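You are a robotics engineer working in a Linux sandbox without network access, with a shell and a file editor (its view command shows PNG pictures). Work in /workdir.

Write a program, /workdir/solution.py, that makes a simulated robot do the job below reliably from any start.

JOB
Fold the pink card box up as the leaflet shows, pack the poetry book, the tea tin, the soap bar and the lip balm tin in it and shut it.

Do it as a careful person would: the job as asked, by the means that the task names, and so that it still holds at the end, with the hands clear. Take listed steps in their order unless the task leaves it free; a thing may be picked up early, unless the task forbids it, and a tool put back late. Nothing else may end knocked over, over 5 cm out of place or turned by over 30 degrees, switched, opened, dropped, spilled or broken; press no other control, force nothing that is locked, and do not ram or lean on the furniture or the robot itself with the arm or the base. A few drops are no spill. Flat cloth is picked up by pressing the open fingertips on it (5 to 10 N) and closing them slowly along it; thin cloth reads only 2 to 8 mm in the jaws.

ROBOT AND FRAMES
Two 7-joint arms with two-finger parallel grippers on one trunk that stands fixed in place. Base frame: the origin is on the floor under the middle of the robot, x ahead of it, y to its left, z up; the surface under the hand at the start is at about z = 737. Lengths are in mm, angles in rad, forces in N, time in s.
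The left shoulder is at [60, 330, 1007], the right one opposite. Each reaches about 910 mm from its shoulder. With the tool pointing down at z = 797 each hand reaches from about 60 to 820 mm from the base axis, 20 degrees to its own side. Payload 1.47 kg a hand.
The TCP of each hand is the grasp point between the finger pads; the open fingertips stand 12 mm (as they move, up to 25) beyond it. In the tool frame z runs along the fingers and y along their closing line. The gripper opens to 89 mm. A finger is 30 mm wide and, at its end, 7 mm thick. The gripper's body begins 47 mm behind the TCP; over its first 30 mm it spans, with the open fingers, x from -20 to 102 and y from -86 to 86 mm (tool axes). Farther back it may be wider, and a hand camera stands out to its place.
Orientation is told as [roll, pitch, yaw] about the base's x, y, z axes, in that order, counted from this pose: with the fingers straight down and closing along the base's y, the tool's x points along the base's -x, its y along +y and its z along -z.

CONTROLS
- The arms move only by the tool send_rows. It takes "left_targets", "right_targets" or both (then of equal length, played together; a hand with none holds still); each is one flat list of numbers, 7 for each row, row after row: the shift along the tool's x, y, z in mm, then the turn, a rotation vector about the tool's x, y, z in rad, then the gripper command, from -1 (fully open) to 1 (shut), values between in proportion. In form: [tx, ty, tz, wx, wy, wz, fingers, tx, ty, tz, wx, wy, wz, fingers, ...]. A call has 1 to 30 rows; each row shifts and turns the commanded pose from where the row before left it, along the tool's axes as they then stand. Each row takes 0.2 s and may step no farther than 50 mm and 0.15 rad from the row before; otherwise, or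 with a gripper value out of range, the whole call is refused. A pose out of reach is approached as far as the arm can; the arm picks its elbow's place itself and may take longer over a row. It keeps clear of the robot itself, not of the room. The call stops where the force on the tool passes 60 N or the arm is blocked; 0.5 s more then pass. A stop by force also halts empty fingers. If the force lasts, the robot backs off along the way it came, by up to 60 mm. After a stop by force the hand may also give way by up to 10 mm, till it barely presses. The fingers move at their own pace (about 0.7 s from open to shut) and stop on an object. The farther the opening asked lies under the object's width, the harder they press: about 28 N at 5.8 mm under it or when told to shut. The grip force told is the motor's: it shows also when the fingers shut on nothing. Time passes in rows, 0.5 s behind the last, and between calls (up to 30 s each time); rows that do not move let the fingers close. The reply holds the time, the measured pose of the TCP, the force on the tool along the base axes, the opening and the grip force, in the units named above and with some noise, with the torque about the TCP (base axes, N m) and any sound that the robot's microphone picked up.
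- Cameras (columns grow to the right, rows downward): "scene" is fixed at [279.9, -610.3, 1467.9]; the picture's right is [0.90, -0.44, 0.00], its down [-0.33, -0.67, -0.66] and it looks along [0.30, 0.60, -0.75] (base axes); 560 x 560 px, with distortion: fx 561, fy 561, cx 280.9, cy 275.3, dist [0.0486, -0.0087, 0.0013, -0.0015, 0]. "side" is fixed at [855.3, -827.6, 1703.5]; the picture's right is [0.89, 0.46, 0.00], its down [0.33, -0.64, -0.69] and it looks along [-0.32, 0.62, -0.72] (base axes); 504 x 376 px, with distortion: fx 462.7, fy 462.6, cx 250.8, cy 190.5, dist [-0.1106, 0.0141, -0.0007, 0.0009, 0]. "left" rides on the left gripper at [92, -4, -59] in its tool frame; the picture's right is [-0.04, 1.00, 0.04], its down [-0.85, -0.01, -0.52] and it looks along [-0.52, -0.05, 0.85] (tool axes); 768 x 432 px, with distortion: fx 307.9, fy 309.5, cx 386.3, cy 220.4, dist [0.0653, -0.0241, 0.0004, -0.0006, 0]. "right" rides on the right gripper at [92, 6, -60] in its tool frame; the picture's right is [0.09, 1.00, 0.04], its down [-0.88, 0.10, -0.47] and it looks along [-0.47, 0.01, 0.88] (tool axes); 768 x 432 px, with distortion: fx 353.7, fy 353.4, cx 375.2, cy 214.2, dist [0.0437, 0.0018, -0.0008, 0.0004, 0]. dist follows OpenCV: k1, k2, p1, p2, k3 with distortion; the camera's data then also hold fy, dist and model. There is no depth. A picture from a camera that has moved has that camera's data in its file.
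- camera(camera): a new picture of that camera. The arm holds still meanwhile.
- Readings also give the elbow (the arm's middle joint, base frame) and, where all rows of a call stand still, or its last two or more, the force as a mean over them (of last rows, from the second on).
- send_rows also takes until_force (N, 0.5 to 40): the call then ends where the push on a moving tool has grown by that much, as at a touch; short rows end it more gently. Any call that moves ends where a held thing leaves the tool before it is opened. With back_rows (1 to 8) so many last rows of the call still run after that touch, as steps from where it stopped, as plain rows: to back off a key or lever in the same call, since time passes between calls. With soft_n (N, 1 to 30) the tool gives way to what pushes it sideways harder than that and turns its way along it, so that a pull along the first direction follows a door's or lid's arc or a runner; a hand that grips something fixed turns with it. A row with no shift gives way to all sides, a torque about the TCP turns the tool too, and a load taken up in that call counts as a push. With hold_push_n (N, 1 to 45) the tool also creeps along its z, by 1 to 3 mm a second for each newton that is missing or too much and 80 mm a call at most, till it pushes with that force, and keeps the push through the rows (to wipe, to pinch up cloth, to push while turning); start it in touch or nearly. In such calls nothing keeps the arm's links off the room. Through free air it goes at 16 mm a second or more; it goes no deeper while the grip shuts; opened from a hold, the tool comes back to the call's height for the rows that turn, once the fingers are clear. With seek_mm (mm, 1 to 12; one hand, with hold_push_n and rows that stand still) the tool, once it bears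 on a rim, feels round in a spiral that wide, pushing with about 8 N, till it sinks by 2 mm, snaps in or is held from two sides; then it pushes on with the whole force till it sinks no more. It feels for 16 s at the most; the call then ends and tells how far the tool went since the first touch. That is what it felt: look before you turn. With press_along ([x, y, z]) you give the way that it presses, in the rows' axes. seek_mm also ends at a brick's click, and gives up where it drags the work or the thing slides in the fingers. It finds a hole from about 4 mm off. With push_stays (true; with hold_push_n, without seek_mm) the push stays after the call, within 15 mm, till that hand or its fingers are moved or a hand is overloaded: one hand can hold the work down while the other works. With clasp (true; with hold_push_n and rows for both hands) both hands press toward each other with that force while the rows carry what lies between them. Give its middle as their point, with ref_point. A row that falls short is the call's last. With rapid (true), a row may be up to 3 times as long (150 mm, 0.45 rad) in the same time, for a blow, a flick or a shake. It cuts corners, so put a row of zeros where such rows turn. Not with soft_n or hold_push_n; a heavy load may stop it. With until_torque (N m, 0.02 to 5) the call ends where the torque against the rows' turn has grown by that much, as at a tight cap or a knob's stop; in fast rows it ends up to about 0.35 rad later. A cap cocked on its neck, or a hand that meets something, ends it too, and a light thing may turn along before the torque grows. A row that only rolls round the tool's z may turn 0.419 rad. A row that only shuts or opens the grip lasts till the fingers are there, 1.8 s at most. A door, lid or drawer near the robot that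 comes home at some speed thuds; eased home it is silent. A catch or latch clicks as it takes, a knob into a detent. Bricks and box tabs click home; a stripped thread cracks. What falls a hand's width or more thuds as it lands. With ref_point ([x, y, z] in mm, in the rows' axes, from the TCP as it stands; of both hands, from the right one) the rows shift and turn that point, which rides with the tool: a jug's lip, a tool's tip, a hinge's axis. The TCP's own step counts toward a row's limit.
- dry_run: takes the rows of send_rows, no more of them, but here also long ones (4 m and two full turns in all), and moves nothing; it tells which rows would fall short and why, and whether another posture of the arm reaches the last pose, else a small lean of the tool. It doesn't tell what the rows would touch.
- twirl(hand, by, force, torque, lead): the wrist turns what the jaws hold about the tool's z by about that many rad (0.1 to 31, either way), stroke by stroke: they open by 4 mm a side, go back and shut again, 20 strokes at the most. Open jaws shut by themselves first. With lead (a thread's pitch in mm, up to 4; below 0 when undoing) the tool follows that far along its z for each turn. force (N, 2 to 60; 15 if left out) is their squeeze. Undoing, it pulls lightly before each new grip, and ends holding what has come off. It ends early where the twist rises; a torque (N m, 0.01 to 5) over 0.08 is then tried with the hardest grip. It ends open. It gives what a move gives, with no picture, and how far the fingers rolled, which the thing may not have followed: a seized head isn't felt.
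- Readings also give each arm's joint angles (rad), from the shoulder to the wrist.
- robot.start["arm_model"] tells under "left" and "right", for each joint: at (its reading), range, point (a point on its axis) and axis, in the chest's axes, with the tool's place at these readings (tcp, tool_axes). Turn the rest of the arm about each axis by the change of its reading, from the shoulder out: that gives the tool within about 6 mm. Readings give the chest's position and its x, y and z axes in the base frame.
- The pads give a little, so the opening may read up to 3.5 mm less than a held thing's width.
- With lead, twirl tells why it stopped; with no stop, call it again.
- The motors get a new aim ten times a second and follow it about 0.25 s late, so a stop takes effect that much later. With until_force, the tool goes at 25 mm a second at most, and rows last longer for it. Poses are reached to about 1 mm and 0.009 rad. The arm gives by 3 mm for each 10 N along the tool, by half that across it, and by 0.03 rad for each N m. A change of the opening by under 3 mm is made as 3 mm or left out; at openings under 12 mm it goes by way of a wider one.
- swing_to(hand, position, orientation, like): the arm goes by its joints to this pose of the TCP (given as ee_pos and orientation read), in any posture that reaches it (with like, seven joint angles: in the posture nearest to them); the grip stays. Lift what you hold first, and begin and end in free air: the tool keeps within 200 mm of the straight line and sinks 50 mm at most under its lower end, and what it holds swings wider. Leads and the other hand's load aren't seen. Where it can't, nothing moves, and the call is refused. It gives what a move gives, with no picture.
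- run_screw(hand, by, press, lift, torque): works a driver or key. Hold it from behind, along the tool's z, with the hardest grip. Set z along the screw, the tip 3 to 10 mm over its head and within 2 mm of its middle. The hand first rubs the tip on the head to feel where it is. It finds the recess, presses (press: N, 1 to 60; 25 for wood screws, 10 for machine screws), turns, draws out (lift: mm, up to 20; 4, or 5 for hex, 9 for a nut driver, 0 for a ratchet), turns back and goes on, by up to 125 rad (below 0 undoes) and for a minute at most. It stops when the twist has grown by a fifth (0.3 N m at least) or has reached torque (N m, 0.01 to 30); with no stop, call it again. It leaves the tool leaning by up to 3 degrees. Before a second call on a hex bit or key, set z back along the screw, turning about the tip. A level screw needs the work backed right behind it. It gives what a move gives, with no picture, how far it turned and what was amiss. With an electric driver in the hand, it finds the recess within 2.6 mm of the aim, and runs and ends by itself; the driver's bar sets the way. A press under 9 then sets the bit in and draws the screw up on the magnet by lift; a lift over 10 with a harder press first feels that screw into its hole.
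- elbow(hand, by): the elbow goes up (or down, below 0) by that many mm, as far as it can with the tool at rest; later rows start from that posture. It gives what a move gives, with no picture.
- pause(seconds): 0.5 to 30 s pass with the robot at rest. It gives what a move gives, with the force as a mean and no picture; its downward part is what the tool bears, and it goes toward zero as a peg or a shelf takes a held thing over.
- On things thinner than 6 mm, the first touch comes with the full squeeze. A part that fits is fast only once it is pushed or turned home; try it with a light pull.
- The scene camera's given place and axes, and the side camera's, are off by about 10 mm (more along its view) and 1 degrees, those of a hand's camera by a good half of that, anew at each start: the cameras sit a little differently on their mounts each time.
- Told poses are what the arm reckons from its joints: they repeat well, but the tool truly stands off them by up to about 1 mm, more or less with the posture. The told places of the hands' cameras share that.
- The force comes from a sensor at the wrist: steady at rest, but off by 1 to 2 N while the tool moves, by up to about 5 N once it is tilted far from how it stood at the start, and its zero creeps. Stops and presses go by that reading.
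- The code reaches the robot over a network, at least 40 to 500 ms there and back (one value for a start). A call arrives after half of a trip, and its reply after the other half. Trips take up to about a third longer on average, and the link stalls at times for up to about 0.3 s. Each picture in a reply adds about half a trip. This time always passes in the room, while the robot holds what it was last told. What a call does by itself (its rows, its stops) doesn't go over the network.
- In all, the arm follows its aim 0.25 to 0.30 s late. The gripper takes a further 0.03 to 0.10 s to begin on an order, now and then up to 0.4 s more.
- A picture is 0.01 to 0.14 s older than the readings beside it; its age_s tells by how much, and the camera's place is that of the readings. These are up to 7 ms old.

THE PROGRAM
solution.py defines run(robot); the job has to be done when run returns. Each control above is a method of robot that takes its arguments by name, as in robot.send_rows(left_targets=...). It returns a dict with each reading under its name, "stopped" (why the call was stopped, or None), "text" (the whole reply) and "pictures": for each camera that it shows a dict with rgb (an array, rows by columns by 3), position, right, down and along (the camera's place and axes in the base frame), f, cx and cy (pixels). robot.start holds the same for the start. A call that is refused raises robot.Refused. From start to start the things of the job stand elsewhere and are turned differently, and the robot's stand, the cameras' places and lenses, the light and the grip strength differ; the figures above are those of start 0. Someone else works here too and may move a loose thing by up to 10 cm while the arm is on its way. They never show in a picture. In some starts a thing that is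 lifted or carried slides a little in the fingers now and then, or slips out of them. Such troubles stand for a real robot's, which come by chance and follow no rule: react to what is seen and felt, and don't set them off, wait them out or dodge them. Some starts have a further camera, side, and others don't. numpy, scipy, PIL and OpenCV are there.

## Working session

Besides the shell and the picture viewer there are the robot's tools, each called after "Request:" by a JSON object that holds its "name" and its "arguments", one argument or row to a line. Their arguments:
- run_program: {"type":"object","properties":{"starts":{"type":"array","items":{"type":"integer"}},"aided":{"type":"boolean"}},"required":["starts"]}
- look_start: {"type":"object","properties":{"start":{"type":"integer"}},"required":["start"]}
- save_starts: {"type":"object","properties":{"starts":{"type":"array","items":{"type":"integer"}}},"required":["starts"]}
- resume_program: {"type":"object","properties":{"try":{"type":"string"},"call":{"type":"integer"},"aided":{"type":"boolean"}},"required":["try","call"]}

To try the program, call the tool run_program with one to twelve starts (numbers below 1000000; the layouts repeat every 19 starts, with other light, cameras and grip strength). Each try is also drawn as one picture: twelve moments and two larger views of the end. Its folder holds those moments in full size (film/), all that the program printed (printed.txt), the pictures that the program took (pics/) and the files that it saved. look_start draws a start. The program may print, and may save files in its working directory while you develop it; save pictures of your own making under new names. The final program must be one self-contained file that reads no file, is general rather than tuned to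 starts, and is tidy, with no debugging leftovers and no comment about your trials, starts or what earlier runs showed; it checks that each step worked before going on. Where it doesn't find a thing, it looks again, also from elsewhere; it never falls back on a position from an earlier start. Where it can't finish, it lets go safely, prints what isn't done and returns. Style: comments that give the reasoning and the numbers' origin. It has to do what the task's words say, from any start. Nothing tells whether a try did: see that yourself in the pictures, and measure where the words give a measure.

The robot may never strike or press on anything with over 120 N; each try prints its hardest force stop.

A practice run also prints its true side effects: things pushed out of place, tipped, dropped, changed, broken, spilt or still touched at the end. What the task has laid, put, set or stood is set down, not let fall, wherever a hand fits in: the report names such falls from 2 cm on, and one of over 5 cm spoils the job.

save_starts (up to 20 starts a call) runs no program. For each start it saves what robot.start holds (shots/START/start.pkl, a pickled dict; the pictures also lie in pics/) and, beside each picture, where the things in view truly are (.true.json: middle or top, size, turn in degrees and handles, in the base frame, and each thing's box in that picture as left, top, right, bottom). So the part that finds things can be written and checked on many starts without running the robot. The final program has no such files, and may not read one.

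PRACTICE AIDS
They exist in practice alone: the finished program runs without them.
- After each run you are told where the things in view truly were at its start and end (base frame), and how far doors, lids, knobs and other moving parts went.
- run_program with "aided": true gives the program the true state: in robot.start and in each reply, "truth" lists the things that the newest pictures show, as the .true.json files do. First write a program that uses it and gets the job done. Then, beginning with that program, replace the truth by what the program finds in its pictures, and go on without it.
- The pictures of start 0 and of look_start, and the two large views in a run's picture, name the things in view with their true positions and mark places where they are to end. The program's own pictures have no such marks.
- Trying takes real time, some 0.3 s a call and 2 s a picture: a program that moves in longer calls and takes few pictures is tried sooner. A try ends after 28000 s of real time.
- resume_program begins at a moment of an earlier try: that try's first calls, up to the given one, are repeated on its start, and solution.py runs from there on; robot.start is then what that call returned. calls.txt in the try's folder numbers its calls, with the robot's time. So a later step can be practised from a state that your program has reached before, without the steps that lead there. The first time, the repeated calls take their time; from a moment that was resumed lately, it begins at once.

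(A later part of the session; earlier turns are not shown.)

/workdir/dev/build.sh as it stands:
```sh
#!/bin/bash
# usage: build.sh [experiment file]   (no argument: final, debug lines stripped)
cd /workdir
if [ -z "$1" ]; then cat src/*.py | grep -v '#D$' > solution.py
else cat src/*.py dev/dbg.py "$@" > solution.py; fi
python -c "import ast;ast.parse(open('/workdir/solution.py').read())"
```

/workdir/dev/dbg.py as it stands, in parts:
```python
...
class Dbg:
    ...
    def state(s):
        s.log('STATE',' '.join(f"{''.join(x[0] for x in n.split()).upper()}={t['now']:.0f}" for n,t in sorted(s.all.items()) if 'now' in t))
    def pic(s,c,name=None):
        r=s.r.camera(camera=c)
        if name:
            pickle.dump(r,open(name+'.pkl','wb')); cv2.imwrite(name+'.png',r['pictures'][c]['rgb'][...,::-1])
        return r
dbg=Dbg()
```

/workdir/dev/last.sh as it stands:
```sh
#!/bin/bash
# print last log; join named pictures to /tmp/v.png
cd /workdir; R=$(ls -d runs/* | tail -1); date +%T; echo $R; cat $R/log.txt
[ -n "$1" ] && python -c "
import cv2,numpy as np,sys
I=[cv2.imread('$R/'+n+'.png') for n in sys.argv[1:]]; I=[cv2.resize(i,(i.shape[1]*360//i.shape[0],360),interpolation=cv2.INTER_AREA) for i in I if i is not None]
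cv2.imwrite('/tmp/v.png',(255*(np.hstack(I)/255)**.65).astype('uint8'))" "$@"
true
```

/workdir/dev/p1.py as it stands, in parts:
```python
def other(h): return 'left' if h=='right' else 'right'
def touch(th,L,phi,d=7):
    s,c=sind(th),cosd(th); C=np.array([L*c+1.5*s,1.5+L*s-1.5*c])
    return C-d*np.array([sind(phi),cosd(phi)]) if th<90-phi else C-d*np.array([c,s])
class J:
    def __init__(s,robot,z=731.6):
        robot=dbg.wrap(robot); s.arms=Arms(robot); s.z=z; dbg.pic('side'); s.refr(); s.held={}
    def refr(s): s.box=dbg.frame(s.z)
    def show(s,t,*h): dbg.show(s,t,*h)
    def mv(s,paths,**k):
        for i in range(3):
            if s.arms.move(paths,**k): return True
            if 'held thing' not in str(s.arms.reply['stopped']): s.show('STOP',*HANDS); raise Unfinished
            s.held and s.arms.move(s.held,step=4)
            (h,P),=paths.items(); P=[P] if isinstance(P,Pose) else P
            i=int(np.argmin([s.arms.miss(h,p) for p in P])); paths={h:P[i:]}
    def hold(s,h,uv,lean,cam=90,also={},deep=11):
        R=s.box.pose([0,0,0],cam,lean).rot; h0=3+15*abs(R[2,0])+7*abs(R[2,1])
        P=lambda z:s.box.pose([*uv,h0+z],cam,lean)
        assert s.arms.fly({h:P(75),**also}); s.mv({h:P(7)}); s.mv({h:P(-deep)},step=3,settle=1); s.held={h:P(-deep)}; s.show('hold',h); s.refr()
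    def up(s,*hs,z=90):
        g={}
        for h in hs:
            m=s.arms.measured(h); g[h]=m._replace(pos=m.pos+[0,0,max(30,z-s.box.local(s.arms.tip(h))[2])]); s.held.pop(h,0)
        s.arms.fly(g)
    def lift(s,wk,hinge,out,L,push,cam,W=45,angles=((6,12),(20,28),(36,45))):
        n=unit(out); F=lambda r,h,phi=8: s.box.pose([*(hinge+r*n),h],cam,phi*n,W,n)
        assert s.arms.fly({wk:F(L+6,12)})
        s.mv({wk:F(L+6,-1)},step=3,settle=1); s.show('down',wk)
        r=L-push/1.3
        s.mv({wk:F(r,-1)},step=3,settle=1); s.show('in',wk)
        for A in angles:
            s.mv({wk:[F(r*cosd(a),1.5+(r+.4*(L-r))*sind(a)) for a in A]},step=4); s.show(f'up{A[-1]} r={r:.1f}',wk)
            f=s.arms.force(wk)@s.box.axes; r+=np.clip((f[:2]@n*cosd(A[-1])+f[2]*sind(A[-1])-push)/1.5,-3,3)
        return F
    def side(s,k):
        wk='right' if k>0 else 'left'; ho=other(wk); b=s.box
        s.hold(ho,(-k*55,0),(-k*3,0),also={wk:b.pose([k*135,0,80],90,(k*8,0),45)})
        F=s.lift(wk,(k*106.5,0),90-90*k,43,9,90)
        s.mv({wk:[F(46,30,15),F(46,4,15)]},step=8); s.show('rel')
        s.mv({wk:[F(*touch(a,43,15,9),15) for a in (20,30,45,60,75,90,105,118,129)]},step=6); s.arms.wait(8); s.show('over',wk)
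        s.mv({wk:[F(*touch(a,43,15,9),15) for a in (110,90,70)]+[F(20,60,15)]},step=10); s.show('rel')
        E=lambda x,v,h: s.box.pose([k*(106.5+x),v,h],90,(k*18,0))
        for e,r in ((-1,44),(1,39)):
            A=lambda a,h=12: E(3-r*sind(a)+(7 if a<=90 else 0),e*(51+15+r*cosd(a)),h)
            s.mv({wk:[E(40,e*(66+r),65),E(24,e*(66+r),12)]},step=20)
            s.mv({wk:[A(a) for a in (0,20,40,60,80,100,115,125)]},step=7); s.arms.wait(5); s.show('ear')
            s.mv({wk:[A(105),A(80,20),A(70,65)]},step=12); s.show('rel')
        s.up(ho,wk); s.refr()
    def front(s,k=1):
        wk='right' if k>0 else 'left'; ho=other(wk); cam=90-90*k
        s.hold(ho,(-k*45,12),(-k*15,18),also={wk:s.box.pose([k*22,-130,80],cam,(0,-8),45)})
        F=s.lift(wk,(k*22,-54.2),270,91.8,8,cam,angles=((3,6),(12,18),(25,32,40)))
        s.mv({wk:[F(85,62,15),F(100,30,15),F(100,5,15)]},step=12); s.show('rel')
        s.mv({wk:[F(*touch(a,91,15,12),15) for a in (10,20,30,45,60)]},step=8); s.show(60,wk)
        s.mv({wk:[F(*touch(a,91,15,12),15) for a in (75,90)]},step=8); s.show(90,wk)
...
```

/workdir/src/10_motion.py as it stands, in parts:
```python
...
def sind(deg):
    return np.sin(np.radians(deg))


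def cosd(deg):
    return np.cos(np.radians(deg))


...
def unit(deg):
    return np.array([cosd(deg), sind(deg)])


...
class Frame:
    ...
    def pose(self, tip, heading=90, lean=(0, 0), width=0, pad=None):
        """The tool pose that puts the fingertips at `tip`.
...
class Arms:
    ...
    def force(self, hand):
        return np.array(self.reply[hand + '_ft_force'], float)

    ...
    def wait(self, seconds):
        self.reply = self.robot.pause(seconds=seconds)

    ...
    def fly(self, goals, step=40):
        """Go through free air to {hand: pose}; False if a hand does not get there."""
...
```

Request:
{"name": "resume_program", "arguments": {
  "try": "016_start14",
  "call": 92,
  "aided": true
}}

```text
start 14: the program ran to its end; ended at 248 s after 27 calls; force stops 0; side effects: reader box is still touched; reader box inner is still touched; picture: runs/019_start14/film.png
truly, at the start (base frame, mm): pink card box middle [434.0, 17.0, 733.0], turned -95.0 degrees; poetry book middle [488.0, -271.0, 740.0], turned -93.0 degrees; pink card box inside top [435.0, 17.0, 735.0], turned -95.0 degrees; tea tin middle [659.0, 208.0, 740.0], turned 95.0 degrees; soap bar middle [429.0, 266.0, 740.0], turned -145.0 degrees; lip balm tin middle [322.0, -209.0, 740.0], turned -20.0 degrees; pink card box right back ear middle [497.0, -117.0, 733.0], turned to 0.0 degrees (shut 90.0, open 0.0); pink card box right lid wing middle [571.0, -113.0, 733.0], turned to 0.0 degrees (shut 90.0, open 0.0); small bulb middle [466.0, -440.0, 756.0], turned -142.0 degrees; pink card box right side middle [422.0, -110.0, 733.0], turned to 0.0 degrees (shut 90.0, open 0.0); pink card box left side middle [445.0, 145.0, 733.0], turned to 0.0 degrees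 (shut 90.0, open 0.0); pink card box left back ear middle [520.0, 138.0, 733.0], turned to 0.0 degrees (shut 90.0, open 0.0); pink card box left front ear middle [368.0, 152.0, 733.0], turned to -0.0 degrees (shut 90.0, open 0.0); battery middle [493.0, -475.0, 749.0], turned -142.0 degrees; pink card box right front ear middle [345.0, -103.0, 733.0], turned to -0.0 degrees (shut 90.0, open 0.0); pink card box left lid wing middle [592.0, 121.0, 733.0], turned to 0.0 degrees (shut 90.0, open 0.0)
truly, at the end (base frame, mm): pink card box middle [453.0, 14.0, 733.0], turned -90.0 degrees; poetry book middle [488.0, -271.0, 740.0], turned -93.0 degrees; pink card box inside top [455.0, 14.0, 735.0], turned -90.0 degrees; tea tin middle [659.0, 208.0, 740.0], turned 95.0 degrees; soap bar middle [429.0, 266.0, 740.0], turned -145.0 degrees; lip balm tin middle [322.0, -209.0, 740.0], turned -20.0 degrees; pink card box inner wall middle [429.0, 14.0, 784.0], turned to 58.5 degrees (shut 90.0, open 0.0); pink card box wall top middle [406.0, 14.0, 779.0], turned to 17.9 degrees (shut 90.0, open 0.0); pink card box left back ear middle [508.0, 104.0, 761.0], turned to 79.2 degrees (shut 90.0, open 0.0); pink card box left side middle [453.0, 127.0, 754.0], turned to 73.1 degrees (shut 90.0, open 0.0); pink card box front wall middle [402.0, 14.0, 755.0], turned to 97.9 degrees (shut 90.0, open 0.0); pink card box left front ear middle [416.0, 105.0, 760.0], turned to 120.5 degrees (shut 90.0, open 0.0); pink card box back wall middle [529.0, 14.0, 733.0], turned to 0.1 degrees (shut 90.0, open 0.0); pink card box right front ear middle [417.0, -77.0, 761.0], turned to 122.9 degrees (shut 90.0, open 0.0); pink card box right side middle [453.0, -99.0, 754.0], turned to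 72.1 degrees (shut 90.0, open 0.0); pink card box right back ear middle [508.0, -76.0, 761.0], turned to 79.2 degrees (shut 90.0, open 0.0)
truly, parts that move: pink card box right back ear turns from 90 (shut) to 0 (open) degrees: 0 at the start, 0 to 79.3 on the way, 79.2 at the end; pink card box right lid wing turns from 90 (shut) to 0 (open) degrees: 0 at the start, 0 to 0 on the way, 0 at the end; pink card box right side turns from 90 (shut) to 0 (open) degrees: 0 at the start, 0 to 73.4 on the way, 72.1 at the end; pink card box left side turns from 90 (shut) to 0 (open) degrees: 0 at the start, 0 to 73.1 on the way, 73.1 at the end; pink card box left back ear turns from 90 (shut) to 0 (open) degrees: 0 at the start, 0 to 79.2 on the way, 79.2 at the end; pink card box left front ear turns from 90 (shut) to 0 (open) degrees: -0 at the start, -0 to 120.5 on the way, 120.5 at the end; pink card box right front ear turns from 90 (shut) to 0 (open) degrees: -0 at the start, -0 to 122.9 on the way, 122.9 at the end; pink card box left lid wing turns from 90 (shut) to 0 (open) degrees: 0 at the start, 0 to 0 on the way, 0 at the end
```

```bash
/workdir/dev/last.sh w0 w
```

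```text
20:07:27
runs/019_start14
[3] step4 r tip[ 22.1 -32. 76.4] F[ 0.5 -2.6 -1.1] w30.4 FW=91 IW=6 LBE=79 LFE=93 LS=66 RBE=79 RFE=92 RS=70 WT=8 box[0. 0. 1.4] -92 0
[4] rel r tip[ 72.5 -96.2 46. ] F[-0.2 -0.3 -1.3] w45.1 FW=49 LFE=78 RFE=77 WT=3 box[0. 0. 1.4] -92 0
[5] again r tip[ 72.6 -58.9 69.3] F[ 0.7 -2.4 -2.1] w24.4 FW=76 LFE=83 RFE=84 box[ 0. -1. 1.4] -92 0
[6] pinch r tip[ 71.8 -71.2 67.1] F[-0.7 -1. 0. ] w2.9 FW=74 box[ 0. -1. 1.4] -92 0
[7] 65 35 r tip[ 71.7 -67.2 66.8] F[-0.5 0.9 3.4] w2.9 FW=71 IW=14 LFE=80 RFE=82 WT=14 box[ 0. -1. 1.4] -92 0
[8] 55 60 r tip[ 71.3 -68.7 63.5] F[-0.4 -0.4 7.2] w3.1 FW=64 IW=34 LFE=78 RFE=78 WT=17 box[ 0.1 -2. 1.4] -92 0
[9] 45 85 r tip[ 71.3 -71.7 56.8] F[-1.1 -2.7 7.6] w3.1 FW=54 IW=59 box[ 0.1 -2. 1.4] -92 0
[10] 35 108 r tip[ 71.5 -70.4 52.8] F[ 0.1 -1.2 19.3] w3.1 FW=52 IW=74 RFE=81 RS=72 box[ 0.1 -2. 1.4] -92 0
[14] back r tip[ 72.6 -83.2 57.7] F[ 2.2 -3.3 2.4] w3.1 FW=49 IW=43 RFE=74 RS=73 WT=6 box[0. 0. 1.4] -92 0
[16] rel r tip[ 71.8 -74.1 103.7] F[-0.7 -0.1 -1. ] w40.0 box[0. 0. 1.4] -92 0
[19] (60, 60, 1) r tip[ 21.9 -65.5 70.4] F[-0.4 -1.4 -0.8] w0.0 FW=69 IW=45 LFE=79 RFE=81 RS=70 box[ 0. -1. 1.4] -92 0
[20] (70, 70, 2) r tip[ 22. -44.8 68. ] F[ 0.7 -1.4 0.4] w0.0 FW=84 IW=49 LFE=88 RFE=87 box[ 0. -1. 1.4] -92 0
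[21] (80, 85, 3) r tip[ 21.8 -26.2 57.2] F[ 1.7 -3.8 6. ] w0.0 FW=97 IW=58 LFE=113 LS=71 RFE=116 WT=11 box[ 0. -1. 1.4] -92 0
[22] (84, 100) r tip[ 21. -21.3 55.1] F[ 6. -12.5 24.5] w0.0 LFE=117 RFE=120 WT=15 box[-1.1 2. 1.4] -91 0
[23] (86, 115) r tip[ 20.2 -18.7 53.8] F[ 8.8 -19.2 42.8] w0.0 IW=56 LFE=120 LS=73 RFE=122 WT=18 box[-2.1 3.9 1.4] -91 0
[27] rel r tip[ 20.2 -15.1 54.1] F[ 0.3 -6.6 7.8] w0.0 IW=58 RS=72 box[-1.2 5. 1.4] -90 0
STATE BW=0 FW=98 IW=58 LBE=79 LFE=120 LLW=0 LS=73 L=-0 RBE=79 RFE=123 RS=72 WT=18
```

View /tmp/v.png

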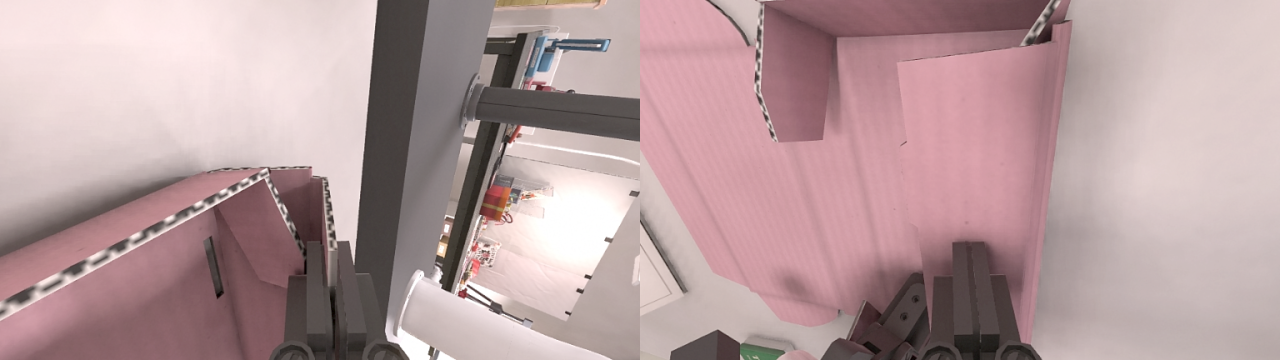

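```bash
cd /workdir
python - <<'E'
s=open('dev/p1.py').read()
i=s.index('    def side'); j=s.index('    def front')
s=s[:i]+'''    def side(s,k,overs=(160,)):
        wk='right' if k>0 else 'left'; ho=other(wk); b=s.box
        s.hold(ho,(-k*55,0),(-k*3,0),also={wk:b.pose([k*135,0,80],90,(k*8,0),32)})
        F=s.lift(wk,(k*106.5,0),90-90*k,43,10,90,W=32)
        s.mv({wk:[F(46,30,15),F(46,4,15)]},step=8); s.show('rel')
        T=lambda a:F(*touch(a,43,15,9),np.interp(a,[90,140],[15,0]))
        s.mv({wk:[T(a) for a in (20,30,45,60,75)]},step=6)
        for o in overs:
            s.mv({wk:[T(a) for a in np.linspace(90,o,6)]},step=6); s.arms.wait(6); s.show(f'over{o}',wk)
            s.mv({wk:[T(a) for a in (120,100,80,60)]},step=10); s.show('rel')
        s.mv({wk:F(20,60,15)})
        E=lambda x,v,h: s.box.pose([k*(106.5+x),v,h],90,(k*2,0))
        for e,r in ((-1,44),(1,39)):
            A=lambda a,h=6: E(-r*sind(a)+np.interp(a,[80,100],[14.5,-13]),e*(51+15+r*cosd(a)),h)
            s.mv({wk:[E(35,e*(66+r),65),E(35,e*(66+r),14)]},step=20)
            s.mv({wk:[A(a) for a in (-10,0,20,40)]},step=7); s.show('ear',wk)
            s.mv({wk:[A(a) for a in (60,80,100,115,125)]},step=7); s.arms.wait(3); s.show('ear')
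            s.mv({wk:[A(105),A(80,20),A(70,65)]},step=12); s.show('rel')
        s.up(ho,wk); s.refr()
'''+s[j:]
s=s.replace("def __init__(s,robot,z=731.6):","def __init__(s,robot,z=None):").replace("dbg.pic('side'); s.refr(); s.held={}","dbg.pic('side'); s.refr(); s.held={}; s.z=s.box.origin[2]")
open('dev/p1.py','w').write(s)
E
cat > dev/e2.py <<'E'
def run(robot):
    s=J(robot); s.side(1,(130,145,160,175)); dbg.state()
E
dev/build.sh dev/p1.py dev/e2.py
```

```text
(no output)
```

Request:
{"name": "run_program", "arguments": {
  "starts": [14,33,11],
  "aided": true
}}

```text
start 14: the program ran to its end; ended at 103 s after 36 calls; force stops 0; side effects: none; picture: runs/020_start14/film.png
truly, at the start (base frame, mm): pink card box middle [434.0, 17.0, 733.0], turned -95.0 degrees; poetry book middle [488.0, -271.0, 740.0], turned -93.0 degrees; pink card box inside top [435.0, 17.0, 735.0], turned -95.0 degrees; tea tin middle [659.0, 208.0, 740.0], turned 95.0 degrees; soap bar middle [429.0, 266.0, 740.0], turned -145.0 degrees; lip balm tin middle [322.0, -209.0, 740.0], turned -20.0 degrees; pink card box right back ear middle [497.0, -117.0, 733.0], turned to 0.0 degrees (shut 90.0, open 0.0); pink card box right lid wing middle [571.0, -113.0, 733.0], turned to 0.0 degrees (shut 90.0, open 0.0); small bulb middle [466.0, -440.0, 756.0], turned -142.0 degrees; pink card box right side middle [422.0, -110.0, 733.0], turned to 0.0 degrees (shut 90.0, open 0.0); pink card box left side middle [445.0, 145.0, 733.0], turned to 0.0 degrees (shut 90.0, open 0.0); pink card box left back ear middle [520.0, 138.0, 733.0], turned to 0.0 degrees (shut 90.0, open 0.0); pink card box left front ear middle [368.0, 152.0, 733.0], turned to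 -0.0 degrees (shut 90.0, open 0.0); battery middle [493.0, -475.0, 749.0], turned -142.0 degrees; pink card box right front ear middle [345.0, -103.0, 733.0], turned to -0.0 degrees (shut 90.0, open 0.0); pink card box left lid wing middle [592.0, 121.0, 733.0], turned to 0.0 degrees (shut 90.0, open 0.0)
truly, at the end (base frame, mm): pink card box middle [435.0, 18.0, 733.0], turned -95.0 degrees; poetry book middle [488.0, -271.0, 740.0], turned -93.0 degrees; pink card box inside top [436.0, 18.0, 735.0], turned -95.0 degrees; tea tin middle [659.0, 208.0, 740.0], turned 95.0 degrees; soap bar middle [429.0, 266.0, 740.0], turned -145.0 degrees; lip balm tin middle [322.0, -209.0, 740.0], turned -20.0 degrees; pink card box right back ear middle [492.0, -109.0, 756.0], turned to -43.6 degrees (shut 90.0, open 0.0); pink card box right side middle [425.0, -86.0, 755.0], turned to 95.1 degrees (shut 90.0, open 0.0); pink card box left side middle [447.0, 145.0, 733.0], turned to 0.0 degrees (shut 90.0, open 0.0); pink card box right lid wing middle [572.0, -113.0, 733.0], turned to 0.0 degrees (shut 90.0, open 0.0); pink card box back wall middle [510.0, 11.0, 733.0], turned to 0.0 degrees (shut 90.0, open 0.0); pink card box front wall middle [359.0, 25.0, 733.0], turned to 0.0 degrees (shut 90.0, open 0.0); pink card box left back ear middle [521.0, 138.0, 733.0], turned to 0.0 degrees (shut 90.0, open 0.0); pink card box left front ear middle [369.0, 152.0, 733.0], turned to 0.0 degrees (shut 90.0, open 0.0); pink card box lid middle [580.0, 4.0, 733.0], turned to -0.0 degrees (shut 90.0, open 0.0); pink card box wall top middle [335.0, 27.0, 733.0], turned to -0.0 degrees (shut 90.0, open 0.0)
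truly, parts that move: pink card box right back ear turns from 90 (shut) to 0 (open) degrees: 0 at the start, -77.6 to 0 on the way, -43.6 at the end; pink card box right lid wing turns from 90 (shut) to 0 (open) degrees: 0 at the start, 0 to 0 on the way, 0 at the end; pink card box right side turns from 90 (shut) to 0 (open) degrees: 0 at the start, 0 to 160.3 on the way, 95.1 at the end; pink card box left side turns from 90 (shut) to 0 (open) degrees: 0 at the start, 0 to 0 on the way, 0 at the end; pink card box left back ear turns from 90 (shut) to 0 (open) degrees: 0 at the start, 0 to 0 on the way, 0 at the end; pink card box left front ear turns from 90 (shut) to 0 (open) degrees: -0 at the start, -0 to -0 on the way, 0 at the end; pink card box right front ear turns from 90 (shut) to 0 (open) degrees: -0 at the start, -77.7 to -0 on the way, -43.4 at the end; pink card box left lid wing turns from 90 (shut) to 0 (open) degrees: 0 at the start, 0 to 0 on the way, 0 at the end

start 33: the program ran to its end; ended at 102 s after 36 calls; force stops 0; side effects: none; picture: runs/020_start33/film.png
truly, at the start (base frame, mm): pink card box middle [434.0, 17.0, 733.0], turned -95.0 degrees; poetry book middle [488.0, -271.0, 740.0], turned -93.0 degrees; pink card box inside top [435.0, 17.0, 735.0], turned -95.0 degrees; tea tin middle [659.0, 208.0, 740.0], turned 95.0 degrees; soap bar middle [429.0, 266.0, 740.0], turned -145.0 degrees; lip balm tin middle [322.0, -209.0, 740.0], turned -20.0 degrees; pink card box left side middle [445.0, 145.0, 733.0], turned to 0.0 degrees (shut 90.0, open 0.0); pink card box left back ear middle [520.0, 138.0, 733.0], turned to 0.0 degrees (shut 90.0, open 0.0); pink card box right lid wing middle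 [571.0, -113.0, 733.0], turned to 0.0 degrees (shut 90.0, open 0.0); pink card box left front ear middle [368.0, 152.0, 733.0], turned to -0.0 degrees (shut 90.0, open 0.0); pink card box right back ear middle [497.0, -117.0, 733.0], turned to 0.0 degrees (shut 90.0, open 0.0); pink card box left lid wing middle [592.0, 121.0, 733.0], turned to 0.0 degrees (shut 90.0, open 0.0); small bulb middle [466.0, -440.0, 756.0], turned -142.0 degrees; pink card box right side middle [422.0, -110.0, 733.0], turned to 0.0 degrees (shut 90.0, open 0.0); leaflet middle [818.0, -78.0, 864.0], turned -95.0 degrees; battery middle [493.0, -475.0, 749.0], turned -142.0 degrees
truly, at the end (base frame, mm): pink card box middle [436.0, 16.0, 733.0], turned -95.0 degrees; poetry book middle [488.0, -271.0, 740.0], turned -93.0 degrees; pink card box inside top [437.0, 16.0, 735.0], turned -95.0 degrees; tea tin middle [659.0, 208.0, 740.0], turned 95.0 degrees; soap bar middle [429.0, 266.0, 740.0], turned -145.0 degrees; lip balm tin middle [322.0, -209.0, 740.0], turned -20.0 degrees; pink card box right back ear middle [492.0, -111.0, 755.0], turned to -43.3 degrees (shut 90.0, open 0.0); pink card box right side middle [426.0, -88.0, 755.0], turned to 93.3 degrees (shut 90.0, open 0.0); pink card box left side middle [448.0, 144.0, 733.0], turned to 0.0 degrees (shut 90.0, open 0.0); pink card box right lid wing middle [573.0, -114.0, 733.0], turned to 0.0 degrees (shut 90.0, open 0.0); pink card box back wall middle [511.0, 9.0, 733.0], turned to 0.0 degrees (shut 90.0, open 0.0); pink card box front wall middle [360.0, 23.0, 733.0], turned to 0.0 degrees (shut 90.0, open 0.0); pink card box left back ear middle [522.0, 137.0, 733.0], turned to 0.0 degrees (shut 90.0, open 0.0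); pink card box left front ear middle [370.0, 151.0, 733.0], turned to 0.0 degrees (shut 90.0, open 0.0); pink card box lid middle [581.0, 3.0, 733.0], turned to -0.0 degrees (shut 90.0, open 0.0); pink card box wall top middle [336.0, 26.0, 733.0], turned to -0.0 degrees (shut 90.0, open 0.0)
truly, parts that move: pink card box left side turns from 90 (shut) to 0 (open) degrees: 0 at the start, 0 to 0 on the way, 0 at the end; pink card box left back ear turns from 90 (shut) to 0 (open) degrees: 0 at the start, 0 to 0 on the way, 0 at the end; pink card box right lid wing turns from 90 (shut) to 0 (open) degrees: 0 at the start, 0 to 0 on the way, 0 at the end; pink card box left front ear turns from 90 (shut) to 0 (open) degrees: -0 at the start, -0 to -0 on the way, 0 at the end; pink card box right back ear turns from 90 (shut) to 0 (open) degrees: 0 at the start, -77.5 to 0 on the way, -43.3 at the end; pink card box left lid wing turns from 90 (shut) to 0 (open) degrees: 0 at the start, 0 to 0 on the way, 0 at the end; pink card box right side turns from 90 (shut) to 0 (open) degrees: 0 at the start, 0 to 160.3 on the way, 93.3 at the end; pink card box right front ear turns from 90 (shut) to 0 (open) degrees: -0 at the start, -77.5 to -0 on the way, -43.1 at the end

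start 11: the program ran to its end; ended at 116 s after 36 calls; force stops 0; side effects: none; picture: runs/020_start11/film.png
truly, at the start (base frame, mm): pink card box middle [459.0, 39.0, 740.0], turned -91.0 degrees; poetry book middle [505.0, -176.0, 747.0], turned 66.0 degrees; pink card box inside top [460.0, 39.0, 741.0], turned -91.0 degrees; tea tin middle [407.0, 315.0, 747.0], turned 174.0 degrees; soap bar middle [350.0, -180.0, 747.0], turned -43.0 degrees; lip balm tin middle [560.0, 272.0, 747.0], turned 173.0 degrees; pink card box right side middle [456.0, -89.0, 740.0], turned to 0.0 degrees (shut 90.0, open 0.0); pink card box right back ear middle [531.0, -91.0, 740.0], turned to 0.0 degrees (shut 90.0, open 0.0); pink card box right front ear middle [378.0, -88.0, 740.0], turned to -0.0 degrees (shut 90.0, open 0.0); pink card box left side middle [461.0, 167.0, 740.0], turned to 0.0 degrees (shut 90.0, open 0.0); pink card box left front ear middle [384.0, 168.0, 740.0], turned to -0.0 degrees (shut 90.0, open 0.0); pink card box right lid wing middle [605.0, -82.0, 740.0], turned to 0.0 degrees (shut 90.0, open 0.0); pink card box left back ear middle [536.0, 165.0, 740.0], turned to 0.0 degrees (shut 90.0, open 0.0); pink card box back wall middle [534.0, 37.0, 740.0], turned to -0.0 degrees (shut 90.0, open 0.0); pink card box front wall middle [383.0, 40.0, 740.0], turned to -0.0 degrees (shut 90.0, open 0.0); pink card box lid middle [605.0, 36.0, 740.0], turned to -0.0 degrees (shut 90.0, open 0.0)
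truly, at the end (base frame, mm): pink card box middle [461.0, 39.0, 740.0], turned -91.0 degrees; poetry book middle [505.0, -176.0, 747.0], turned 66.0 degrees; pink card box inside top [463.0, 39.0, 741.0], turned -91.0 degrees; tea tin middle [407.0, 315.0, 747.0], turned 174.0 degrees; soap bar middle [350.0, -180.0, 747.0], turned -43.0 degrees; lip balm tin middle [560.0, 272.0, 747.0], turned 173.0 degrees; pink card box right back ear middle [527.0, -85.0, 762.0], turned to -43.3 degrees (shut 90.0, open 0.0); pink card box right side middle [459.0, -66.0, 761.0], turned to 94.1 degrees (shut 90.0, open 0.0); pink card box left side middle [464.0, 167.0, 740.0], turned to 0.0 degrees (shut 90.0, open 0.0); pink card box right lid wing middle [608.0, -82.0, 740.0], turned to 0.0 degrees (shut 90.0, open 0.0); pink card box back wall middle [537.0, 37.0, 740.0], turned to 0.0 degrees (shut 90.0, open 0.0); pink card box front wall middle [386.0, 40.0, 740.0], turned to 0.0 degrees (shut 90.0, open 0.0); pink card box left back ear middle [539.0, 165.0, 740.0], turned to 0.0 degrees (shut 90.0, open 0.0); pink card box left front ear middle [386.0, 168.0, 740.0], turned to -0.0 degrees (shut 90.0, open 0.0); pink card box lid middle [608.0, 36.0, 740.0], turned to -0.0 degrees (shut 90.0, open 0.0); pink card box wall top middle [361.0, 41.0, 740.0], turned to -0.0 degrees (shut 90.0, open 0.0)
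truly, parts that move: pink card box right side turns from 90 (shut) to 0 (open) degrees: 0 at the start, 0 to 160.1 on the way, 94.1 at the end; pink card box right back ear turns from 90 (shut) to 0 (open) degrees: 0 at the start, -76.8 to 0 on the way, -43.3 at the end; pink card box right front ear turns from 90 (shut) to 0 (open) degrees: -0 at the start, -76.8 to -0 on the way, -43.1 at the end; pink card box left side turns from 90 (shut) to 0 (open) degrees: 0 at the start, 0 to 0 on the way, 0 at the end; pink card box left front ear turns from 90 (shut) to 0 (open) degrees: -0 at the start, -0 to -0 on the way, -0 at the end; pink card box right lid wing turns from 90 (shut) to 0 (open) degrees: 0 at the start, 0 to 0 on the way, 0 at the end; pink card box left back ear turns from 90 (shut) to 0 (open) degrees: 0 at the start, 0 to 0 on the way, 0 at the end; pink card box back wall turns from 90 (shut) to 0 (open) degrees: -0 at the start, -0 to -0 on the way, 0 at the end
```

```bash
cd /workdir; for R in $(ls -d runs/* | tail -3); do echo $R; sed 's/box\[.*//' $R/log.txt; done
```

```text
runs/020_start11
[4] hold l tip[-52.1 2.7 3.2] F[-1.9 -5. 22.1] w0.0 
[6] down r tip[139.3 -0.2 3.6] F[ 1. -1.8 5.7] w32.3 
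[7] in r tip[131.6 1.2 3.5] F[ 9.5 -0.2 7.6] w34.0 
[8] up12 r=35.3 r tip[130.6 0.7 9.3] F[ 8.4 1.5 -0.9] w33.7 RS=8 
[9] up28 r=34.0 r tip[127.1 0.4 18.3] F[10.3 1.8 -0.2] w34.0 RS=20 
[10] up45 r=33.3 r tip[120.6 1. 29.4] F[10.4 0.7 3. ] w34.0 RS=38 
[11] rel RS=14 
[14] over130 r tip[70.2 0.7 30.3] F[0.9 0. 2.5] w32.3 RS=125 
[15] rel RS=73 
[17] over145 r tip[64.8 0. 23.6] F[ 3.3 -1.1 5.1] w32.7 RBE=-8 RFE=-8 RS=138 
[18] rel RS=82 
[20] over160 r tip[60.3 0.7 18.1] F[ 4. -1.7 8.7] w33.3 RBE=-44 RFE=-44 RS=151 
[21] rel RBE=-21 RFE=-21 RS=89 
[23] over175 r tip[57.9 0.7 13.2] F[ 5.1 -4.5 14.2] w33.7 RBE=-77 RFE=-77 RS=160 
[24] rel RBE=-43 RFE=-43 RS=95 
[27] ear r tip[ 92.8 -100. 5.2] F[ 0.2 -0.1 -0.5] w0.0 
[29] ear 
[30] rel 
[32] ear r tip[95.9 96.2 5.8] F[ 0.3 0.2 -0.7] w0.0 
[34] ear 
[35] rel 
STATE BW=0 FW=0 IW=-0 LBE=0 LFE=-0 LS=0 L=-0 RBE=-43 RFE=-43 RLW=0 RS=94 WT=-0
runs/020_start14
[4] hold l tip[-53.4 2.7 2.5] F[-1.7 -4.3 21.6] w0.0 
[6] down r tip[139.3 -0.1 2.7] F[ 0.9 -0.9 4.4] w31.9 
[7] in r tip[131.2 1.1 2.4] F[ 9.4 -0.3 6.4] w33.6 
[8] up12 r=35.3 r tip[130.4 0.4 10.4] F[ 6.9 2.2 -0.6] w33.1 RS=11 
[9] up28 r=33.1 r tip[126.2 -0. 18.8] F[9.2 0.7 0.4] w33.6 RS=23 
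[10] up45 r=31.9 r tip[119.5 0.5 29.2] F[ 9.7 -0.1 3.4] w33.6 RS=39 
[11] rel RS=14 
[14] over130 r tip[70.5 0.3 29.9] F[1.4 0.5 2.3] w31.9 RS=124 
[15] rel RS=72 
[17] over145 r tip[64.6 0.6 23.7] F[3.1 0.1 4.5] w32.4 RBE=-6 RFE=-6 RS=137 
[18] rel RS=81 
[20] over160 r tip[59.9 1. 18.6] F[ 4. -2.1 9.6] w32.9 RBE=-37 RFE=-37 RS=149 
[21] rel RBE=-17 RFE=-17 RS=88 
[23] over175 r tip[56.9 0.2 12.4] F[ 3.9 -3.9 16.2] w32.9 RBE=-78 RFE=-78 RS=160 
[24] rel RBE=-43 RFE=-43 RS=95 
[27] ear r tip[ 92.9 -99.9 6.5] F[ 0.3 0. -0.5] w0.0 
[29] ear 
[30] rel 
[32] ear r tip[96.2 95.8 5.7] F[ 0.2 0.1 -1. ] w0.0 
[34] ear 
[35] rel 
STATE BW=0 FW=0 IW=-0 LBE=0 LFE=0 LLW=0 LS=0 L=-0 RBE=-44 RFE=-43 RLW=0 RS=95 WT=-0
runs/020_start33
[4] hold l tip[-54.9 1. 2.4] F[-3.7 -7.9 22.6] w0.0 
[6] down r tip[140.1 -0. 3. ] F[ 0.8 -0.6 4.4] w32.3 
[7] in r tip[131.7 0.6 2.7] F[ 9.8 -0.9 7.8] w34.0 
[8] up12 r=35.3 r tip[131. 0.5 10.5] F[ 9. 1.8 -0.7] w34.0 RS=11 
[9] up28 r=34.4 r tip[127.3 0.4 20.7] F[10.4 0.9 0.8] w34.4 RS=25 
[10] up45 r=34.1 r tip[120.4 0.6 30.9] F[ 9.9 -0.1 4.3] w34.0 RS=41 
[11] rel RS=16 
[14] over130 r tip[71.4 -0.2 30.2] F[2.4 1.1 0.6] w32.8 RS=125 
[15] rel RS=72 
[17] over145 r tip[65.7 0.6 24. ] F[ 3. -0. 4.3] w32.8 RBE=-6 RFE=-6 RS=138 
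[18] rel RS=81 
[20] over160 r tip[60.6 0.2 18.5] F[ 4.5 -1.4 8.2] w33.2 RBE=-42 RFE=-42 RS=150 
[21] rel RBE=-19 RFE=-19 RS=88 
[23] over175 r tip[58. -0.1 13. ] F[ 5.3 -3.1 15.2] w33.6 RBE=-78 RFE=-78 RS=160 
[24] rel RBE=-43 RFE=-43 RS=95 
[27] ear r tip[ 93.2 -99.9 6.7] F[-0.2 0.1 -0.3] w0.0 
[29] ear 
[30] rel 
[32] ear r tip[96.4 96. 6.7] F[-0. 0.2 -0.2] w0.0 RS=93 
[34] ear 
[35] rel 
STATE BW=0 FW=0 IW=-0 LBE=0 LFE=0 LLW=0 LS=0 L=-0 RBE=-43 RFE=-43 RLW=0 RS=93 WT=-0
```

```bash
cd /workdir
python - <<'E'
s=open('dev/p1.py').read()
i=s.index('    def lift')
s=s[:i]+'''    def lift(s,wk,F,n,L,push,angles,h0=-1):
        assert s.arms.fly({wk:F(L+6,12)}); f0=s.arms.force(wk)
        r=L-push/1.2
        s.mv({wk:[F(L+6,h0),F(r,h0)]},step=3,settle=1); s.show('in',wk)
        for a in angles:
            s.mv({wk:F(r*cosd(a),1+(r+.4*(L-r))*sind(a))},step=4,settle=1)
            f=(s.arms.force(wk)-f0)@s.box.axes; fr=f[:2]@n*cosd(a)+f[2]*sind(a)
            s.show(f'a{a} r={r:.1f} in={f[:2]@n:.1f} up={-f[2]:.1f}')
            if fr<1.2: return False
            r=max(r+np.clip((fr-push)/1.2,-4,4),L-min(25,L*.7))
        return True
    def pad(s,hinge,out,cam,W=32):
        n=unit(out); return (lambda r,h,phi=8: s.box.pose([*(hinge+r*n),h],cam,phi*n,W,n)),n
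    def side(s,k,o=160):
        wk='right' if k>0 else 'left'; ho=other(wk); b=s.box
        s.hold(ho,(-k*55,0),(-k*3,0),also={wk:b.pose([k*135,0,80],90,(k*8,0),32)})
        F,n=s.pad((k*106.5,0),90-90*k,90)
        assert s.lift(wk,F,n,43,10,(8,20,32,45))
        s.mv({wk:[F(46,30,15),F(46,4,15)]},step=8); s.show('rel')
        T=lambda a:F(*touch(a,43,15,9),np.interp(a,[90,140],[15,0]))
        s.mv({wk:[T(a) for a in np.linspace(15,o,11)]},step=7); s.arms.wait(6); s.show(f'over{o}',wk)
        s.mv({wk:[T(a) for a in (130,100,80)]+[F(20,60,15)]},step=10); s.show('rel')
        E=lambda x,v,h: s.box.pose([k*(106.5+x),v,h],90,(k*2,0))
        for e,r in ((-1,46),(1,41)):
            def A(a,h=6):
                m=13*abs(cosd(a))+15*abs(sind(a))+1.5
                return E(-r*sind(a)+m*cosd(a),e*(51+r*cosd(a)+m*sind(a)),h)
            s.mv({wk:[A(-40,65),A(-40,14)]},step=20)
            s.mv({wk:[A(a) for a in (-35,-15,0,20,40)]},step=7); s.show('ear',wk)
            s.mv({wk:[A(a) for a in (60,75,90,105,120,132)]},step=7); s.arms.wait(2); s.show('ear')
            s.mv({wk:[A(110),A(90,10),A(65,20),A(65,65)]},step=12); s.show('rel')
        s.up(ho,wk); s.refr()
    def front(s,k=1):
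        wk='right' if k>0 else 'left'; ho=other(wk); cam=90-90*k
        s.hold(ho,(-k*42,12),(-k*15,18),also={wk:s.box.pose([k*18,-130,80],cam,(0,-8),32)},deep=17)
        F,n=s.pad((k*18,-54.2),270,cam)
        assert s.lift(wk,F,n,91.8,11,(3,8,14,21,29,38)); s.arms.wait(2)
        s.mv({wk:[F(85,60),F(100,30)]},step=12); s.show('rel'); s.refr()
        assert s.lift(wk,F,n,91.8,6,(8,16,26,38,50,62),1)
        s.mv({wk:[F(r,h,10) for r,h in ((20,74),(-4,78))]},step=8); s.arms.wait(2); s.show('step4',wk)
        s.mv({wk:[F(30,72,10),F(65,55,15),F(80,55,15),F(80,90,15)]},step=15); s.show('rel')
    def wallpt(s,fw,g,r,off=0):
        d=lambda a:np.array([-cosd(a),sind(a)])
        return np.array([-54.2,1.5])+42.8*d(fw)+7*d(fw+min(g*.7,90))+r*d(fw+g)+off*d(fw+g-90)
    def roll(s,k=1):
        wk='right' if k>0 else 'left'; cam=90-90*k
        def G(fw,g,give=4,dr=0):
            a=fw+g-90; lean=np.interp(a,[-40,0,110,170],[-30,-15,-15,5]); n=np.array([-cosd(a),sind(a)])
            prof=np.array([(7,0),(-7,0),(-13,7),(13,7)])@np.array([[cosd(lean),-sind(lean)],[sind(lean),cosd(lean)]])
            return s.box.pose([k*22,*s.wallpt(fw,g,dr+np.interp(a,[0,45,90,180],[24,33,33,36]),1.5+max(-prof@n)-give)],cam,(0,lean))
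        assert s.arms.fly({wk:G(48,0,-20,45)}); s.mv({wk:G(48,0,-20)})
        for P in ([(48,0,0),(62,5,1),(76,10,2)],[(88,20)],[(88,35)],[(88,50)],[(88,65)],[(87,80)],[(87,95)],[(87,110)],[(87,125)],[(88,140)],[(89,155)],[(90,170)],[(90,180)]):
            s.mv({wk:[G(*p) for p in P]},step=5,settle=1); s.show(f'{P[-1]}',wk)
            if np.linalg.norm(s.arms.force(wk))>35: break
        else:
          for x in (8,12,16,20):
            s.mv({wk:G(90,180,x)},step=3,settle=1); s.show(f'give{x}',wk)
        dbg.pic(other(wk),'h'); dbg.pic(wk,'w'); dbg.pic('side','s')
        s.mv({wk:G(*P[-1][:2],-12)},step=5,settle=1); s.show('rel',wk)
'''
open('dev/p1.py','w').write(s)
E
cat > dev/e2.py <<'E'
def run(robot):
    s=J(robot); s.side(1); s.side(-1); s.front(); s.roll(); dbg.state()
E
dev/build.sh dev/p1.py dev/e2.py
```

```text
(no output)
```

Request:
{"name": "run_program", "arguments": {
  "starts": [14],
  "aided": true
}}

```text
start 14: the program crashed; ended at 147 s after 62 calls; force stops 0; side effects: reader box is still touched; picture: runs/021_start14/film.png
truly, at the start (base frame, mm): pink card box middle [434.0, 17.0, 733.0], turned -95.0 degrees; poetry book middle [488.0, -271.0, 740.0], turned -93.0 degrees; pink card box inside top [435.0, 17.0, 735.0], turned -95.0 degrees; tea tin middle [659.0, 208.0, 740.0], turned 95.0 degrees; soap bar middle [429.0, 266.0, 740.0], turned -145.0 degrees; lip balm tin middle [322.0, -209.0, 740.0], turned -20.0 degrees; pink card box right back ear middle [497.0, -117.0, 733.0], turned to 0.0 degrees (shut 90.0, open 0.0); pink card box right lid wing middle [571.0, -113.0, 733.0], turned to 0.0 degrees (shut 90.0, open 0.0); small bulb middle [466.0, -440.0, 756.0], turned -142.0 degrees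; pink card box right side middle [422.0, -110.0, 733.0], turned to 0.0 degrees (shut 90.0, open 0.0); pink card box left side middle [445.0, 145.0, 733.0], turned to 0.0 degrees (shut 90.0, open 0.0); pink card box left back ear middle [520.0, 138.0, 733.0], turned to 0.0 degrees (shut 90.0, open 0.0); pink card box left front ear middle [368.0, 152.0, 733.0], turned to -0.0 degrees (shut 90.0, open 0.0); battery middle [493.0, -475.0, 749.0], turned -142.0 degrees; pink card box right front ear middle [345.0, -103.0, 733.0], turned to -0.0 degrees (shut 90.0, open 0.0); pink card box left lid wing middle [592.0, 121.0, 733.0], turned to 0.0 degrees (shut 90.0, open 0.0)
truly, at the end (base frame, mm): pink card box middle [447.0, 14.0, 733.0], turned -94.0 degrees; poetry book middle [488.0, -271.0, 740.0], turned -93.0 degrees; pink card box inside top [449.0, 14.0, 735.0], turned -94.0 degrees; tea tin middle [659.0, 208.0, 740.0], turned 95.0 degrees; soap bar middle [429.0, 266.0, 740.0], turned -145.0 degrees; lip balm tin middle [322.0, -209.0, 740.0], turned -20.0 degrees; pink card box left back ear middle [511.0, 100.0, 760.0], turned to 71.8 degrees (shut 90.0, open 0.0); pink card box left side middle [454.0, 126.0, 754.0], turned to 75.8 degrees (shut 90.0, open 0.0); pink card box wall top middle [347.0, 21.0, 733.0], turned to 5.5 degrees (shut 90.0, open 0.0); pink card box inner wall middle [322.0, 23.0, 735.0], turned to -1.3 degrees (shut 90.0, open 0.0); pink card box back wall middle [523.0, 9.0, 733.0], turned to 0.0 degrees (shut 90.0, open 0.0); pink card box front wall middle [371.0, 19.0, 733.0], turned to 0.0 degrees (shut 90.0, open 0.0); pink card box left front ear middle [393.0, 105.0, 760.0], turned to 69.6 degrees (shut 90.0, open 0.0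); pink card box right front ear middle [381.0, -65.0, 757.0], turned to 69.6 degrees (shut 90.0, open 0.0); pink card box lid middle [593.0, 5.0, 733.0], turned to -0.0 degrees (shut 90.0, open 0.0); pink card box right back ear middle [499.0, -75.0, 757.0], turned to 72.0 degrees (shut 90.0, open 0.0)
truly, parts that move: pink card box right back ear turns from 90 (shut) to 0 (open) degrees: 0 at the start, -33.2 to 129.9 on the way, 72 at the end; pink card box right lid wing turns from 90 (shut) to 0 (open) degrees: 0 at the start, 0 to 0 on the way, 0 at the end; pink card box right side turns from 90 (shut) to 0 (open) degrees: 0 at the start, 0 to 147.8 on the way, 83.4 at the end; pink card box left side turns from 90 (shut) to 0 (open) degrees: 0 at the start, 0 to 147.1 on the way, 75.8 at the end; pink card box left back ear turns from 90 (shut) to 0 (open) degrees: 0 at the start, -30 to 129.5 on the way, 71.8 at the end; pink card box left front ear turns from 90 (shut) to 0 (open) degrees: -0 at the start, -30.1 to 126.2 on the way, 69.6 at the end; pink card box right front ear turns from 90 (shut) to 0 (open) degrees: -0 at the start, -33.3 to 125.7 on the way, 69.6 at the end; pink card box left lid wing turns from 90 (shut) to 0 (open) degrees: 0 at the start, 0 to 0 on the way, 0 at the end
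Traceback (most recent call last):
  File "solution.py", line 326, in run
    s=J(robot); s.side(1); s.side(-1); s.front(); s.roll(); dbg.state()
                                       ~~~~~~~^^
  File "solution.py", line 302, in front
    assert s.lift(wk,F,n,91.8,11,(3,8,14,21,29,38)); s.arms.wait(2)
           ~~~~~~^^^^^^^^^^^^^^^^^^^^^^^^^^^^^^^^^^
AssertionError
```

```bash
/workdir/dev/last.sh h w | sed 's/ 1.4\]/]/'
```

```text
20:14:36
runs/021_start14
[4] hold l tip[-53.2 2.9 2.4] F[-2. -3.8 21.6] w0.0 box[1.8 2.2 1. ] -95 0
[6] in r tip[131.5 1.1 2.6] F[ 9.8 -0.4 6.8] w33.6 box[-1.1 0.9 1. ] -95 0
[7] a8 r=34.7 in=7.3 up=0.5 RS=6 box[-2.1 0.8 1. ] -95 0
[8] a20 r=32.3 in=9.3 up=0.7 RS=16 box[-3.1 0.7 1. ] -96 0
[9] a32 r=31.0 in=10.7 up=-1.5 RS=25 box[-3.2 1.7 1. ] -95 0
[10] a45 r=30.9 in=10.3 up=-4.4 RS=38 box[-4.2 1.6 1. ] -95 0
[11] rel RS=14 box[-2.2 1.8 1. ] -95 0
[13] over160 r tip[59.9 0.6 19.3] F[ 3.6 -1.8 10.2] w32.9 RBE=-33 RFE=-33 RS=148 box[-2.2 1.8 1. ] -95 0
[14] rel RBE=-15 RFE=-15 RS=86 box[-2.2 1.8 1. ] -95 0
[16] ear r tip[ 94. -100.3 6.1] F[ 0.7 -0.4 -0.2] w0.0 RFE=30 RS=88 box[-2.2 1.8 1. ] -95 0
[18] ear RFE=126 RS=85 box[-2.2 1.8 1. ] -95 0
[19] rel RFE=70 RS=83 box[-2.2 1.8 1. ] -95 0
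[21] ear r tip[96.7 95. 6.2] F[ 1. 0.2 -0.2] w0.0 RBE=33 RS=91 box[-2.2 1.8 1. ] -95 0
[23] ear RBE=130 RS=87 box[-1.2 1.9 1. ] -95 0
[24] rel RBE=72 RS=83 box[-1.2 1.9 1. ] -95 0
[28] hold r tip[53.3 2.8 2. ] F[ 2.5 -2.6 19.7] w0.0 box[-3.4 3.7 1. ] -95 0
[30] in l tip[-131.3 0.6 2.8] F[-8.5 -0.9 6.7] w33.6 box[1. 0.1 1. ] -95 0
[31] a8 r=34.7 in=8.0 up=0.4 LS=6 box[2. 0.2 1. ] -95 0
[32] a20 r=32.9 in=9.5 up=0.7 LS=16 box[2. 0.2 1. ] -95 0
[33] a32 r=31.9 in=10.1 up=-1.1 LS=26 box[3. 0.3 1. ] -95 0
[34] a45 r=31.1 in=10.5 up=-3.8 LS=38 box[3. 0.3 1. ] -95 0
[35] rel LS=15 box[1.9 1.2 1. ] -95 0
[37] over160 l tip[-60.5 0.7 19.9] F[-3.2 -2.4 11.3] w32.9 LBE=-30 LFE=-30 LS=147 box[1.9 1.2 1. ] -95 0
[38] rel LBE=-13 LFE=-13 LS=86 box[1.9 1.2 1. ] -95 0
[40] ear l tip[-93.3 -99.9 6.1] F[-0.3 -0.2 0.2] w0.0 LFE=32 LS=88 box[0.9 1.1 1. ] -95 0
[42] ear LFE=126 LS=86 box[0.9 1.1 1. ] -95 0
[43] rel LFE=70 LS=77 box[0.9 1.1 1. ] -95 0
[45] ear l tip[-96.5 94.8 5.9] F[-0.7 0. -0.1] w0.0 LBE=34 LS=89 box[0.9 1.1 1. ] -95 0
[47] ear LBE=129 LS=86 box[0.9 1.1 1. ] -95 0
[48] rel LBE=72 LS=76 box[0.9 1.1 1. ] -95 0
  fly miss {'right': np.float64(2.1)}
[54] hold l tip[-40.5 15.4 6.9] F[-2.1 -6.4 29.6] w0.0 box[1.5 5.2 1. ] -95 0
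[56] in r tip[ 17.2 -126. 2.2] F[ 1.1 -7.5 6.5] w33.1 box[0.8 2.1 1. ] -95 0
[57] a3 r=82.6 in=4.5 up=-0.1 box[0.6 4.1 1. ] -95 0
[58] a8 r=78.6 in=7.9 up=-0.2 FW=4 WT=3 box[0.6 5.1 1. ] -94 0
[59] a14 r=76.0 in=9.8 up=-1.2 FW=6 IW=6 WT=6 box[0.4 7.1 1. ] -94 0
[60] a21 r=75.0 in=9.6 up=-1.9 FW=9 IW=9 WT=10 box[0.4 7.1 1. ] -94 0
[61] a29 r=73.9 in=8.6 up=-2.5 FW=13 IW=12 WT=13 box[0.4 7.1 1. ] -94 0
[62] a38 r=72.0 in=-0.3 up=-0.2 WT=6 box[0.4 7.1 1. ] -94 0[ WARN:0@0.011] global loadsave.cpp:275 findDecoder imread_('runs/021_start14/h.png'): can't open/read file: check file path/integrity
[ WARN:0@0.011] global loadsave.cpp:275 findDecoder imread_('runs/021_start14/w.png'): can't open/read file: check file path/integrity
Traceback (most recent call last):
  File "<string>", line 4, in <module>
    cv2.imwrite('/tmp/v.png',(255*(np.hstack(I)/255)**.65).astype('uint8'))
                                   ~~~~~~~~~^^^
ValueError: need at least one array to concatenate
```

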